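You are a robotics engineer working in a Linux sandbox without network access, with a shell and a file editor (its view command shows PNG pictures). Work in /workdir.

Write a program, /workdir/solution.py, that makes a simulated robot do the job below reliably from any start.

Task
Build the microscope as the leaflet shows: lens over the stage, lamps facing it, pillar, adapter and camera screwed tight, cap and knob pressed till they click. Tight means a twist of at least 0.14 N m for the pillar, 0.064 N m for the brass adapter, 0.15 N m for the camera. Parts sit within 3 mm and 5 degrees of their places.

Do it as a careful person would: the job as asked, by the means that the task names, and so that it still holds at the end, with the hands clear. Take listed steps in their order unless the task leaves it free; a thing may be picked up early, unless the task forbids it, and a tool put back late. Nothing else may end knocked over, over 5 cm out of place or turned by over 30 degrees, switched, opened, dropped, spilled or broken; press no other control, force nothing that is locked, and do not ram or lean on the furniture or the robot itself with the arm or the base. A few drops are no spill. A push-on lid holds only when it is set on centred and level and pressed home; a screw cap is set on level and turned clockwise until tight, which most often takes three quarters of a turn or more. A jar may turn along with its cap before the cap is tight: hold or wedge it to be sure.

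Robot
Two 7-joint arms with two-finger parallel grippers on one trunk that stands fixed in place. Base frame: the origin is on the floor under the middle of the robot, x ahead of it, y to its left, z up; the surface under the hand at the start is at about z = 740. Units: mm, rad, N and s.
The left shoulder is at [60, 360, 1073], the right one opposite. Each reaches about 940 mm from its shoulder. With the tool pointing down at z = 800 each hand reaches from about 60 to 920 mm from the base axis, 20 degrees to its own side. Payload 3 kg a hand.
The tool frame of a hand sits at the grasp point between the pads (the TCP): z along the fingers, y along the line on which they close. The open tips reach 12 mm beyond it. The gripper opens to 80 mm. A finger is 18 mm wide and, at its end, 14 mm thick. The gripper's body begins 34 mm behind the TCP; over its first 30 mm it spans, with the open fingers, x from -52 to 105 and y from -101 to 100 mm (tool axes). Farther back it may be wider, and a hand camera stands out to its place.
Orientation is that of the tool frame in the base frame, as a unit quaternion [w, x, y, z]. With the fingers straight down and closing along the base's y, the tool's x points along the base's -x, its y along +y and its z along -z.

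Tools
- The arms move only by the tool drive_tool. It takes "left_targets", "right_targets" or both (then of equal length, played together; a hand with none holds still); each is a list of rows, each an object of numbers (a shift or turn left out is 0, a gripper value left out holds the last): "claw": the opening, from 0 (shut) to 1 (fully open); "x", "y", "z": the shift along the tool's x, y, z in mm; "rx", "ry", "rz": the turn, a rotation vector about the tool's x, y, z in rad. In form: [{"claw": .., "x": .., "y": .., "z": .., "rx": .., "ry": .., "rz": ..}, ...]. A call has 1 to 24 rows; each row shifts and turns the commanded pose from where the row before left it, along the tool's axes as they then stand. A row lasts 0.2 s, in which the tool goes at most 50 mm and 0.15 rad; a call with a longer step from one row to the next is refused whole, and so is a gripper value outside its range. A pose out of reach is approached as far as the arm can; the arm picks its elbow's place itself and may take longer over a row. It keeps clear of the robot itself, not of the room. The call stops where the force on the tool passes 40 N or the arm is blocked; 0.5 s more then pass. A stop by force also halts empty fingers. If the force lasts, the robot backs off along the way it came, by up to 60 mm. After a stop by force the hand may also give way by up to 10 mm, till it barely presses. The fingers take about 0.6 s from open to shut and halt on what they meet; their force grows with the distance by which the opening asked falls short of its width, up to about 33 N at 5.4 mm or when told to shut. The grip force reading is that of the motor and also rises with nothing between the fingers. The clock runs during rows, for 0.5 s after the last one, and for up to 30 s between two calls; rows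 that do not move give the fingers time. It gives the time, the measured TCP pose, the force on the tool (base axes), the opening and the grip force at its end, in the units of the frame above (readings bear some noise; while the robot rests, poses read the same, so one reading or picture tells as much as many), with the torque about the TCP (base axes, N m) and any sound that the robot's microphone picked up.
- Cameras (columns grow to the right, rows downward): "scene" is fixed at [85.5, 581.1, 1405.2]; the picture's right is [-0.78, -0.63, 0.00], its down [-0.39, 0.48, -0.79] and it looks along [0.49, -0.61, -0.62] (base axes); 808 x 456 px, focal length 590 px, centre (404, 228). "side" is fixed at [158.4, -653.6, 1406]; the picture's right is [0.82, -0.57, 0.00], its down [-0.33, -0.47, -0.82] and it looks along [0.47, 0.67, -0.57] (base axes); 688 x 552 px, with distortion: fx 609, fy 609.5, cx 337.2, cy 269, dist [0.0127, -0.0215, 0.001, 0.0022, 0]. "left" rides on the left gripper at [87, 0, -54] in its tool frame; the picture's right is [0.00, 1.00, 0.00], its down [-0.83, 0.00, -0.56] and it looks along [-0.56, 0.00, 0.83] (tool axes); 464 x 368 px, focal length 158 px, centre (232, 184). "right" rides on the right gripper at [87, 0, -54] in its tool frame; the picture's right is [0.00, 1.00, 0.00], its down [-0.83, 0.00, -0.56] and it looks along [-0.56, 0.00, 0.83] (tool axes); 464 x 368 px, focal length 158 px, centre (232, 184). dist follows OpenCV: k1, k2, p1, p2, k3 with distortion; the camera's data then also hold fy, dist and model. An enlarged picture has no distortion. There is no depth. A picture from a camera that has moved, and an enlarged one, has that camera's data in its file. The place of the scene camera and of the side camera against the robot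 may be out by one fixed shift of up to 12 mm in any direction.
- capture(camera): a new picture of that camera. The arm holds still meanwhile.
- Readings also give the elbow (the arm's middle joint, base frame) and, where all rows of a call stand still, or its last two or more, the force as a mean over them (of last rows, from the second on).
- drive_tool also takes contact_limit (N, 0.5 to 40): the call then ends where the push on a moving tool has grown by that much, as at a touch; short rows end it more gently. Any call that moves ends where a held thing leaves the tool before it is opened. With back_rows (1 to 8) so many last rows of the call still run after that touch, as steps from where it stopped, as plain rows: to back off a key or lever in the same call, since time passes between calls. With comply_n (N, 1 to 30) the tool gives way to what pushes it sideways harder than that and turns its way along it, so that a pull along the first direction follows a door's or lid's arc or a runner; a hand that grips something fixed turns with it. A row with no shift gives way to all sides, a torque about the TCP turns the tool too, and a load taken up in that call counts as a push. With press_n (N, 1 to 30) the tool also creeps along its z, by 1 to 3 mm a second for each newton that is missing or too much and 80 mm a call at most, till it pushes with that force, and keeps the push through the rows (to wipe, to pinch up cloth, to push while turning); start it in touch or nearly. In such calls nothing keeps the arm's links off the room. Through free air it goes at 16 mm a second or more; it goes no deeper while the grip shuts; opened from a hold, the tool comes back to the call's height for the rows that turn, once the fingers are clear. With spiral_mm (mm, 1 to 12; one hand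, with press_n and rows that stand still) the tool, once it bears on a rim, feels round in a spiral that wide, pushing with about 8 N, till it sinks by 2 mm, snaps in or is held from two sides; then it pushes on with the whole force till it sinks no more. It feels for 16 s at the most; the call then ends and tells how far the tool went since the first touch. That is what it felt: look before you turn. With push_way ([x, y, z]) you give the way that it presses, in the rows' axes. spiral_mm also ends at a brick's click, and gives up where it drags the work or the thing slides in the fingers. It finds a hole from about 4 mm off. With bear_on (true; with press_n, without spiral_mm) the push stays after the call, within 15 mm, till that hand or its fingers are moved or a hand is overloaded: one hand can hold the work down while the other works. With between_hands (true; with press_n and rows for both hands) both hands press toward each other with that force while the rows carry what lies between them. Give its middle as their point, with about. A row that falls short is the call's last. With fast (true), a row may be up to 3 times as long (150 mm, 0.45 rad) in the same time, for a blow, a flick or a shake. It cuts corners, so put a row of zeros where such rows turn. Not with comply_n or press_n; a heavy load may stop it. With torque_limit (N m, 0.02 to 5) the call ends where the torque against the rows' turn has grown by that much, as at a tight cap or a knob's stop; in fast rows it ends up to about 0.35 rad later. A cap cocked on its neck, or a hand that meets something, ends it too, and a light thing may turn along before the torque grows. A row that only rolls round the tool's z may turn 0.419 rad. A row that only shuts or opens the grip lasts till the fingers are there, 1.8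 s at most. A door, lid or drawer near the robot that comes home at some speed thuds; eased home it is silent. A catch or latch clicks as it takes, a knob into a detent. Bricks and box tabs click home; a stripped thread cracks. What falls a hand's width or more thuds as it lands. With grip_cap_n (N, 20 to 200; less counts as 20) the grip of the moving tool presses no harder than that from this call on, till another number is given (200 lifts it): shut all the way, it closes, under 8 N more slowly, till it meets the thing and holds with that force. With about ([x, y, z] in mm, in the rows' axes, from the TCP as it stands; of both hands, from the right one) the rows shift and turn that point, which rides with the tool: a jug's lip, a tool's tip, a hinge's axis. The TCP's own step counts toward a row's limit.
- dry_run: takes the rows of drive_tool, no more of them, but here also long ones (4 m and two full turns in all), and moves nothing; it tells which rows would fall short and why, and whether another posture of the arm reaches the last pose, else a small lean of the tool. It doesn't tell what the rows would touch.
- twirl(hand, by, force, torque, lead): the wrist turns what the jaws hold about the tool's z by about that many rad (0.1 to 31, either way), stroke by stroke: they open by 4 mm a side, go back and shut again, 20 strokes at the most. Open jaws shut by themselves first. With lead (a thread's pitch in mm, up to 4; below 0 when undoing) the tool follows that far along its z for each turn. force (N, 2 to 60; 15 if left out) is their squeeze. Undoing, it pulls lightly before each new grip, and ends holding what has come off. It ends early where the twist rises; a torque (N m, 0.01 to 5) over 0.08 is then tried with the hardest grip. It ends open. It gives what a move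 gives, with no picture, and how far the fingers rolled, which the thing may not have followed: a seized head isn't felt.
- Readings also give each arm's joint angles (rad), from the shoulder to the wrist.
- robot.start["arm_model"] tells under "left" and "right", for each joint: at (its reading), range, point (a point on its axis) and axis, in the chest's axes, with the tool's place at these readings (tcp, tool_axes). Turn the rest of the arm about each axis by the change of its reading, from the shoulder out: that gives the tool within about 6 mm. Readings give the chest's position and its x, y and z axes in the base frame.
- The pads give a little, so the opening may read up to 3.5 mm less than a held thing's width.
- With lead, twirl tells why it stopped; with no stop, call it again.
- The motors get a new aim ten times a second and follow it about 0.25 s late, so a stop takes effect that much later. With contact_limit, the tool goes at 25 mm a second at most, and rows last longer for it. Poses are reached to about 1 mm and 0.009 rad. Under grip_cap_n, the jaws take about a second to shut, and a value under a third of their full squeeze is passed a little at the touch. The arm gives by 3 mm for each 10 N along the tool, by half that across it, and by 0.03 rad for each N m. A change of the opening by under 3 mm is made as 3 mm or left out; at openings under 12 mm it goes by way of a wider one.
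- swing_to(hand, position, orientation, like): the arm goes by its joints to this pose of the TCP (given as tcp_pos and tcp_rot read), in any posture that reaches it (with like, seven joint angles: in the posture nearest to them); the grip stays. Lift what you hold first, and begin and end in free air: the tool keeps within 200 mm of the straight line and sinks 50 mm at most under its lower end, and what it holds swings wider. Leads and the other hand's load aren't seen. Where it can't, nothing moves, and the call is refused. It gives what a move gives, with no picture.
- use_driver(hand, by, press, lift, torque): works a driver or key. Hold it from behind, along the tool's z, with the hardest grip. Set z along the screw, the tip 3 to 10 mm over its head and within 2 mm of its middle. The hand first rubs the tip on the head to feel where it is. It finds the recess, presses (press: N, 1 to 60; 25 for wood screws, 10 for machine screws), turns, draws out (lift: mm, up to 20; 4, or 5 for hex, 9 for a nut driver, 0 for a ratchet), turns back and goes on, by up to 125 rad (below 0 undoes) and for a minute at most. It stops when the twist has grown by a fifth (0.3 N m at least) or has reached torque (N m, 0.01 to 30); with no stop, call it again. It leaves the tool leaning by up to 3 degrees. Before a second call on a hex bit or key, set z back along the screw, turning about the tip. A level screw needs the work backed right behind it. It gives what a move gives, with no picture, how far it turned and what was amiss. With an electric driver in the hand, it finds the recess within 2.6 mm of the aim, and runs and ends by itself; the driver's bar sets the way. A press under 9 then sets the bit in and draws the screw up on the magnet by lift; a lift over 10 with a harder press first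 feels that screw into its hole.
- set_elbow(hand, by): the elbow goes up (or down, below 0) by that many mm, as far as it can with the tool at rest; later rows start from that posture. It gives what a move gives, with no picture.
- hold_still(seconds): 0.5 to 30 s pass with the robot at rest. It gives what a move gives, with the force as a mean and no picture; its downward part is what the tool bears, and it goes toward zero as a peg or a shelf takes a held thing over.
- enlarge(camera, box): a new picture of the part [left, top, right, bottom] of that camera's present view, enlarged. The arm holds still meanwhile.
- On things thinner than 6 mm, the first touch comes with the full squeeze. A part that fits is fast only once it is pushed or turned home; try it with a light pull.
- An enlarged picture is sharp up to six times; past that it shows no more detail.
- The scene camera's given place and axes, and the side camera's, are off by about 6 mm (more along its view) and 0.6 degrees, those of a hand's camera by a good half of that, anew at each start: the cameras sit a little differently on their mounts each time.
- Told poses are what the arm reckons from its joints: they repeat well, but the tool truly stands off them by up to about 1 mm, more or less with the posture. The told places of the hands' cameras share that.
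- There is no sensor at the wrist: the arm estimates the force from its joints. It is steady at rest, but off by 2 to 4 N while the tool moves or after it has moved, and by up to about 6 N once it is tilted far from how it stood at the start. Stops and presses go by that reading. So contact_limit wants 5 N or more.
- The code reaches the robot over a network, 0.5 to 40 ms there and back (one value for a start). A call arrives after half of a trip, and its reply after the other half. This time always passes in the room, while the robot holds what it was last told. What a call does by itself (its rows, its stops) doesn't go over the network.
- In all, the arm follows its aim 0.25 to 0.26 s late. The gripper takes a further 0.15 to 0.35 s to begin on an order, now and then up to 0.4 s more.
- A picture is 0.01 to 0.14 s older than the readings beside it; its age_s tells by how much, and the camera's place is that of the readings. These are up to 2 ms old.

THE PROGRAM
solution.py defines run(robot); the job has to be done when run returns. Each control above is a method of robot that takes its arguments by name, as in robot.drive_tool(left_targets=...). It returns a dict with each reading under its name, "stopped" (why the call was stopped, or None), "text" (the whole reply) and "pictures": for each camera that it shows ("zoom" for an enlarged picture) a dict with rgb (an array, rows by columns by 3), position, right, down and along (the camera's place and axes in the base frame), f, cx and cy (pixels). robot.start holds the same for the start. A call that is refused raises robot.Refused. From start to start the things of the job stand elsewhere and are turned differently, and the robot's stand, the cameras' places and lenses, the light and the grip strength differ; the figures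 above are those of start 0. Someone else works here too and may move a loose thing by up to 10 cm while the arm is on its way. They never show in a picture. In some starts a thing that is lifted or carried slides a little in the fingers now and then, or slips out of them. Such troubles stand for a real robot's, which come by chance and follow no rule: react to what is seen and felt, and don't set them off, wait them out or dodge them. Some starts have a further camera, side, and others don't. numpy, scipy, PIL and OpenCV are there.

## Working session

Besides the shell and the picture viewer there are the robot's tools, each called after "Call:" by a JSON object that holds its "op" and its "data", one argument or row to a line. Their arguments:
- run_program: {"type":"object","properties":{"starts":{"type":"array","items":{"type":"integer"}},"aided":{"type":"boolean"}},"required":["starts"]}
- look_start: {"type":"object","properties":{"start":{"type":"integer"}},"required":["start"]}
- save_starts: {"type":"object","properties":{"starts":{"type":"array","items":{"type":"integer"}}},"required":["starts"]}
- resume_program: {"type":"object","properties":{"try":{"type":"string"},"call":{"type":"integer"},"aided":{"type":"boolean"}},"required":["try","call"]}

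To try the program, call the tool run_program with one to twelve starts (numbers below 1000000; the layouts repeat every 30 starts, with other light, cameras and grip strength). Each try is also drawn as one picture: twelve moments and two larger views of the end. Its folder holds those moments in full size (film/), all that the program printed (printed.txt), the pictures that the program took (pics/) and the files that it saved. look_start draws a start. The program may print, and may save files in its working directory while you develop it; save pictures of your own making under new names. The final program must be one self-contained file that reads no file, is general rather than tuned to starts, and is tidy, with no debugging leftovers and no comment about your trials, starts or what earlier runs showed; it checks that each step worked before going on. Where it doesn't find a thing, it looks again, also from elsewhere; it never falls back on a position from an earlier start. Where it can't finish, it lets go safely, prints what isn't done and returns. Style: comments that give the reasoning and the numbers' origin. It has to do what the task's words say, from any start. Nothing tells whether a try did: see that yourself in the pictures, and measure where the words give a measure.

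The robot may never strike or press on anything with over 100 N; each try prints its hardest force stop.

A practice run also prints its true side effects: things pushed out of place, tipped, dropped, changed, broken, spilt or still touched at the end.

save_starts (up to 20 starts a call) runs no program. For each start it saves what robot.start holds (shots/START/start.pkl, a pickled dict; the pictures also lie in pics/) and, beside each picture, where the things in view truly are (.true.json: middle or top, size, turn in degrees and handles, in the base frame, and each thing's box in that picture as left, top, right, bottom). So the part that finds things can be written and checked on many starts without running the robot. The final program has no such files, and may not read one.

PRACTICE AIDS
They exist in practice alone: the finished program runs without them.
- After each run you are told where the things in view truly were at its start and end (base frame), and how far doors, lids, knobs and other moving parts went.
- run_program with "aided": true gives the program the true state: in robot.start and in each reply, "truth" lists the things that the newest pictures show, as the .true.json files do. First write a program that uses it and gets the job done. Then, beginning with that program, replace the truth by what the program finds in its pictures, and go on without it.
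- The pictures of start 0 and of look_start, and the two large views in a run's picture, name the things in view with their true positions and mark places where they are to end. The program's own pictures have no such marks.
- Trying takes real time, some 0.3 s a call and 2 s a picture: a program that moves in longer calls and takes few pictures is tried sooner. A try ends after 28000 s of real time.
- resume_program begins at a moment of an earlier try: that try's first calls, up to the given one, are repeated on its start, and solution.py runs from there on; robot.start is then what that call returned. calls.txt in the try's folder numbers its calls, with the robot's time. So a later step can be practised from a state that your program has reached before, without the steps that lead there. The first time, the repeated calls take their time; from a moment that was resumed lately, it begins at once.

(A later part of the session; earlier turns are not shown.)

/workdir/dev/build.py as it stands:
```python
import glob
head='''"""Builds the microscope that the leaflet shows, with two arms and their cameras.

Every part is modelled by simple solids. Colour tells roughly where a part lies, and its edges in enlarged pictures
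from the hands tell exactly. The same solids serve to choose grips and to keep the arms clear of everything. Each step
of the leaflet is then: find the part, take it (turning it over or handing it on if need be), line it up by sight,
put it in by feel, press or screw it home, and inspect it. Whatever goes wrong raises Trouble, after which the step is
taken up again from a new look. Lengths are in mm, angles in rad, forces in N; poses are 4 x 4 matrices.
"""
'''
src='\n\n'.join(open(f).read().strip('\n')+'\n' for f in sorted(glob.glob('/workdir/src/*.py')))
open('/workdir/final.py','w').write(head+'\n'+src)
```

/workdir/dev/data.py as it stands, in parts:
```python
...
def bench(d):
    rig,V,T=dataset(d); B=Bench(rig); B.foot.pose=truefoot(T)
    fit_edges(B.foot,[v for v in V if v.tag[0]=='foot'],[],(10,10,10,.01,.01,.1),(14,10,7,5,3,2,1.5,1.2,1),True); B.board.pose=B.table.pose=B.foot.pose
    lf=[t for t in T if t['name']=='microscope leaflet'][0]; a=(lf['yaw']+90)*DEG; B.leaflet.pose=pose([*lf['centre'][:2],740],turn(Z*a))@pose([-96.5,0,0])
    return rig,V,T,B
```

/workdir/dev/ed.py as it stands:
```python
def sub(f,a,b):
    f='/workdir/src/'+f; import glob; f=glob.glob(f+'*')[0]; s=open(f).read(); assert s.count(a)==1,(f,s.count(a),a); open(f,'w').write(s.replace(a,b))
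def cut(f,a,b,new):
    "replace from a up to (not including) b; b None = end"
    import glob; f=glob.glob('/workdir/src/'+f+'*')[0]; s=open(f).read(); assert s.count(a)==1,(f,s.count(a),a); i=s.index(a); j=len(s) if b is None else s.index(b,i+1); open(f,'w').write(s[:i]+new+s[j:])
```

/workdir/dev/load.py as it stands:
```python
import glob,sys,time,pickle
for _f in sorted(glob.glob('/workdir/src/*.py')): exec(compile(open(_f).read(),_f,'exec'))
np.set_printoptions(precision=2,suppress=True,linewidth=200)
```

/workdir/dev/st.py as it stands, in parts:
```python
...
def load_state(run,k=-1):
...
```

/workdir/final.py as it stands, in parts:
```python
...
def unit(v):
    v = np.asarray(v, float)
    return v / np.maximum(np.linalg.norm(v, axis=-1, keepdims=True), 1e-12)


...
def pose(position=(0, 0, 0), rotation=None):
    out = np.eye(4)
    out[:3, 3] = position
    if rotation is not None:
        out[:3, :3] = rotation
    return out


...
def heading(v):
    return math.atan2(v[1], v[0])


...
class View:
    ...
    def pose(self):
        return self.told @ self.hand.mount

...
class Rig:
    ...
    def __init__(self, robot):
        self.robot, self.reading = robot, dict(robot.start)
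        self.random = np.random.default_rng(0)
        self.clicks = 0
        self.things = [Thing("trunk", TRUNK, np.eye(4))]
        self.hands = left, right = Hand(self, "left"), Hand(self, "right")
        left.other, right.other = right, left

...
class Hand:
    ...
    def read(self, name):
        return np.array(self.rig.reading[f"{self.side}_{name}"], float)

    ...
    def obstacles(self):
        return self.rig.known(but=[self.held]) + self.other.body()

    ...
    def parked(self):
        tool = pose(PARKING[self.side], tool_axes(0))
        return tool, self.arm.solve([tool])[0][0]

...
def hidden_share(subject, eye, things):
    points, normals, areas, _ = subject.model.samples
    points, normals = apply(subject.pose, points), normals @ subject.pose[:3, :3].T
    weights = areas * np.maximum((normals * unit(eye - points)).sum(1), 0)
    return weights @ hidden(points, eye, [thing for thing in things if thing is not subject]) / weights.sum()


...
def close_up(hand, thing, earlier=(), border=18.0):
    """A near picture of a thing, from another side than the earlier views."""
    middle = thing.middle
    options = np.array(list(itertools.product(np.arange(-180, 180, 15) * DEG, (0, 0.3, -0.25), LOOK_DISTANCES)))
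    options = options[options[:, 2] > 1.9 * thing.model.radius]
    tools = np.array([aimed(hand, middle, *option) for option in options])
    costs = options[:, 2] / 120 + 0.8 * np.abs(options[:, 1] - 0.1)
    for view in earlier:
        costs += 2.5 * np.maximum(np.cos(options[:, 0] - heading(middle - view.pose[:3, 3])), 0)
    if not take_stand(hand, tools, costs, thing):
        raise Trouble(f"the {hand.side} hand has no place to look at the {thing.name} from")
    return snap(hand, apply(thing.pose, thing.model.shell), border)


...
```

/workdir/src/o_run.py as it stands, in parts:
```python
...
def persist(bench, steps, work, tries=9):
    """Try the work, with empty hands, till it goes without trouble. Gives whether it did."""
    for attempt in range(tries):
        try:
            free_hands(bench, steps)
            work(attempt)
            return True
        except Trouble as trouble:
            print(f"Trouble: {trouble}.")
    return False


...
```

```bash
cd /workdir && cat > /tmp/e2.py <<'EOF'
exec(open('/workdir/dev/ed.py').read())
sub('f_','''        self.clicks = 0
''','''        self.clicks = 0
        self.setbacks = 0  # how often the present work has met with trouble
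''')
sub('g_','''    for view in earlier:
''','''    # From the second setback on, chance has a part in the choice, so that a misleading view isn't taken for ever.
    costs += hand.rig.random.uniform(0, np.clip(2 * (hand.rig.setbacks - 1), 0, 4), len(costs))
    for view in earlier:
''')
sub('o_','''    for attempt in range(tries):
        try:
''','''    for attempt in range(tries):
        bench.rig.setbacks = attempt
        try:
''')
EOF
python3 /tmp/e2.py
cat > /tmp/jit.py <<'EOF'
exec(open('/workdir/dev/st.py').read())
rig,B,steps=load_state('056_start600',1107); rig.rest=lambda *a:None
h=rig.hands[0]; t,q=h.other.parked(); rig.reading['right_tcp_pos']=t[:3,3].tolist(); rig.reading['right_joint angles']=list(q)
class V: pass
def trav(tool,q): h.last=tool; rig.reading['left_joint angles']=list(q)
h.travel=trav
def snap(hand,pts,b): v=V(); v.pose=hand.last@hand.lens; return v
for thing in (B.focus_arm,steps[1].part,steps[0].part,steps[9].part):
  for k in (0,1,2,2,3,3,3):
    rig.setbacks=k; vs=[]; t0=time.time()
    for _ in range(2): vs.append(close_up(h,thing,vs))
    print(thing.name,k,['az %4.0f el %2.0f d %3.0f hid %.2f'%(np.degrees(heading(thing.middle-v.pose[:3,3])),np.degrees(math.asin(unit(v.pose[:3,3]-thing.middle)[2])),math.dist(v.pose[:3,3],thing.middle),hidden_share(thing,v.pose[:3,3],h.obstacles())) for v in vs],'%.1fs'%(time.time()-t0))
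EOF
python3 /tmp/jit.py
```

```text
focus arm 0 ['az  -45 el 39 d 210 hid 0.16', 'az   45 el 56 d 210 hid 0.25'] 0.7s
focus arm 1 ['az  -45 el 39 d 210 hid 0.16', 'az   45 el 56 d 210 hid 0.25'] 0.7s
focus arm 2 ['az    0 el 56 d 210 hid 0.33', 'az  -90 el 39 d 210 hid 0.15'] 0.5s
focus arm 2 ['az  -90 el 39 d 210 hid 0.15', 'az   45 el 56 d 210 hid 0.25'] 0.4s
focus arm 3 ['az  -75 el 39 d 210 hid 0.15', 'az   30 el 39 d 210 hid 0.31'] 0.3s
focus arm 3 ['az  -90 el 39 d 210 hid 0.15', 'az   60 el 70 d 270 hid 0.27'] 0.3s
focus arm 3 ['az   30 el 56 d 210 hid 0.28', 'az  -60 el 39 d 270 hid 0.17'] 0.3s
lamp 0 ['az  -60 el 39 d 165 hid 0.10', 'az -150 el 70 d 270 hid 0.06'] 0.4s
lamp 1 ['az  -90 el 39 d 165 hid 0.10', 'az    0 el 39 d 210 hid 0.08'] 0.4s
lamp 2 ['az  -90 el 39 d 165 hid 0.10', 'az    0 el 39 d 210 hid 0.08'] 0.2s
lamp 2 ['az  -60 el 39 d 210 hid 0.10', 'az   30 el 39 d 270 hid 0.10'] 0.3s
lamp 3 ['az  -45 el 70 d 270 hid 0.06', 'az -165 el 70 d 270 hid 0.05'] 0.2s
lamp 3 ['az  -30 el 56 d 210 hid 0.08', 'az  165 el 70 d 270 hid 0.05'] 0.2s
lamp 3 ['az  -90 el 39 d 165 hid 0.10', 'az    0 el 39 d 270 hid 0.08'] 0.1s
disc 0 ['az    0 el 39 d 210 hid 0.06', 'az -120 el 39 d 270 hid 0.21'] 0.5s
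disc 1 ['az  -45 el 39 d 210 hid 0.07', 'az   45 el 39 d 210 hid 0.07'] 0.5s
disc 2 ['az  -30 el 39 d 210 hid 0.07', 'az   30 el 39 d 210 hid 0.07'] 0.4s
disc 2 ['az    0 el 39 d 270 hid 0.09', 'az -135 el 39 d 340 hid 0.11'] 0.5s
disc 3 ['az   15 el 39 d 210 hid 0.06', 'az   15 el 39 d 210 hid 0.06'] 0.4s
disc 3 ['az  -30 el 39 d 210 hid 0.07', 'az -120 el 39 d 340 hid 0.23'] 0.4s
disc 3 ['az   15 el 39 d 210 hid 0.06', 'az  -45 el 39 d 210 hid 0.07'] 0.2s
adapter 0 ['az  -45 el 56 d 165 hid 0.00', 'az -135 el 56 d 165 hid 0.00'] 0.2s
adapter 1 ['az -135 el 56 d 165 hid 0.00', 'az  -45 el 56 d 165 hid 0.00'] 0.2s
adapter 2 ['az  -30 el 39 d 165 hid 0.00', 'az -135 el 70 d 165 hid 0.00'] 0.1s
adapter 2 ['az  -15 el 56 d 165 hid 0.00', 'az  165 el 56 d 165 hid 0.00'] 0.1s
adapter 3 ['az  135 el 56 d 165 hid 0.00', 'az  -45 el 56 d 165 hid 0.00'] 0.1s
adapter 3 ['az  -30 el 56 d 165 hid 0.00', 'az -135 el 56 d 210 hid 0.00'] 0.1s
adapter 3 ['az -180 el 70 d 165 hid 0.00', 'az  -15 el 39 d 165 hid 0.00'] 0.1s
```

```bash
cd /workdir && cat > /tmp/e3.py <<'EOF'
exec(open('/workdir/dev/ed.py').read())
sub('g_','''    # From the second setback on, chance has a part in the choice, so that a misleading view isn't taken for ever.
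    costs += hand.rig.random.uniform(0, np.clip(2 * (hand.rig.setbacks - 1), 0, 4), len(costs))
''','''    if hand.rig.setbacks > 1:  # so as not to repeat a misleading view; chance weighs less than a change of sides
        costs += hand.rig.random.uniform(0, 2, len(costs))
''')
EOF
python3 /tmp/e3.py; python3 /tmp/jit.py | grep " [23] " | head -12; awk 'length>120' src/*.py; python3 dev/unused.py; python3 dev/build.py; cp final.py solution.py; python3 -c "import solution; print(solution.run)"; cp -r src src_067; diff -r src src_066 -x __pycache__ | grep -c '^[<>]'
```

```text
focus arm 2 ['az  -75 el 39 d 210 hid 0.15', 'az   45 el 56 d 270 hid 0.22'] 0.5s
focus arm 2 ['az   45 el 39 d 210 hid 0.17', 'az  -45 el 39 d 210 hid 0.16'] 0.5s
focus arm 3 ['az  -90 el 39 d 210 hid 0.15', 'az   30 el 56 d 210 hid 0.28'] 0.5s
focus arm 3 ['az  -90 el 39 d 210 hid 0.15', 'az   45 el 56 d 210 hid 0.25'] 0.5s
focus arm 3 ['az  -75 el 39 d 210 hid 0.15', 'az   30 el 39 d 210 hid 0.31'] 0.5s
lamp 2 ['az    0 el 56 d 270 hid 0.07', 'az -105 el 39 d 210 hid 0.11'] 0.3s
lamp 2 ['az  -75 el 39 d 165 hid 0.10', 'az   15 el 56 d 270 hid 0.08'] 0.2s
lamp 3 ['az   45 el 70 d 270 hid 0.06', 'az  -90 el 39 d 165 hid 0.10'] 0.2s
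lamp 3 ['az  -60 el 39 d 165 hid 0.10', 'az   30 el 56 d 270 hid 0.08'] 0.2s
lamp 3 ['az  -90 el 39 d 165 hid 0.10', 'az    0 el 39 d 210 hid 0.08'] 0.2s
disc 2 ['az  -45 el 39 d 210 hid 0.07', 'az   45 el 39 d 210 hid 0.07'] 0.3s
disc 2 ['az  -45 el 39 d 210 hid 0.07', 'az   15 el 39 d 210 hid 0.06'] 0.5s
unused run
unused local sweep layer
unused local edges eye
<function run at 0x7f32e64384a0>
23
```

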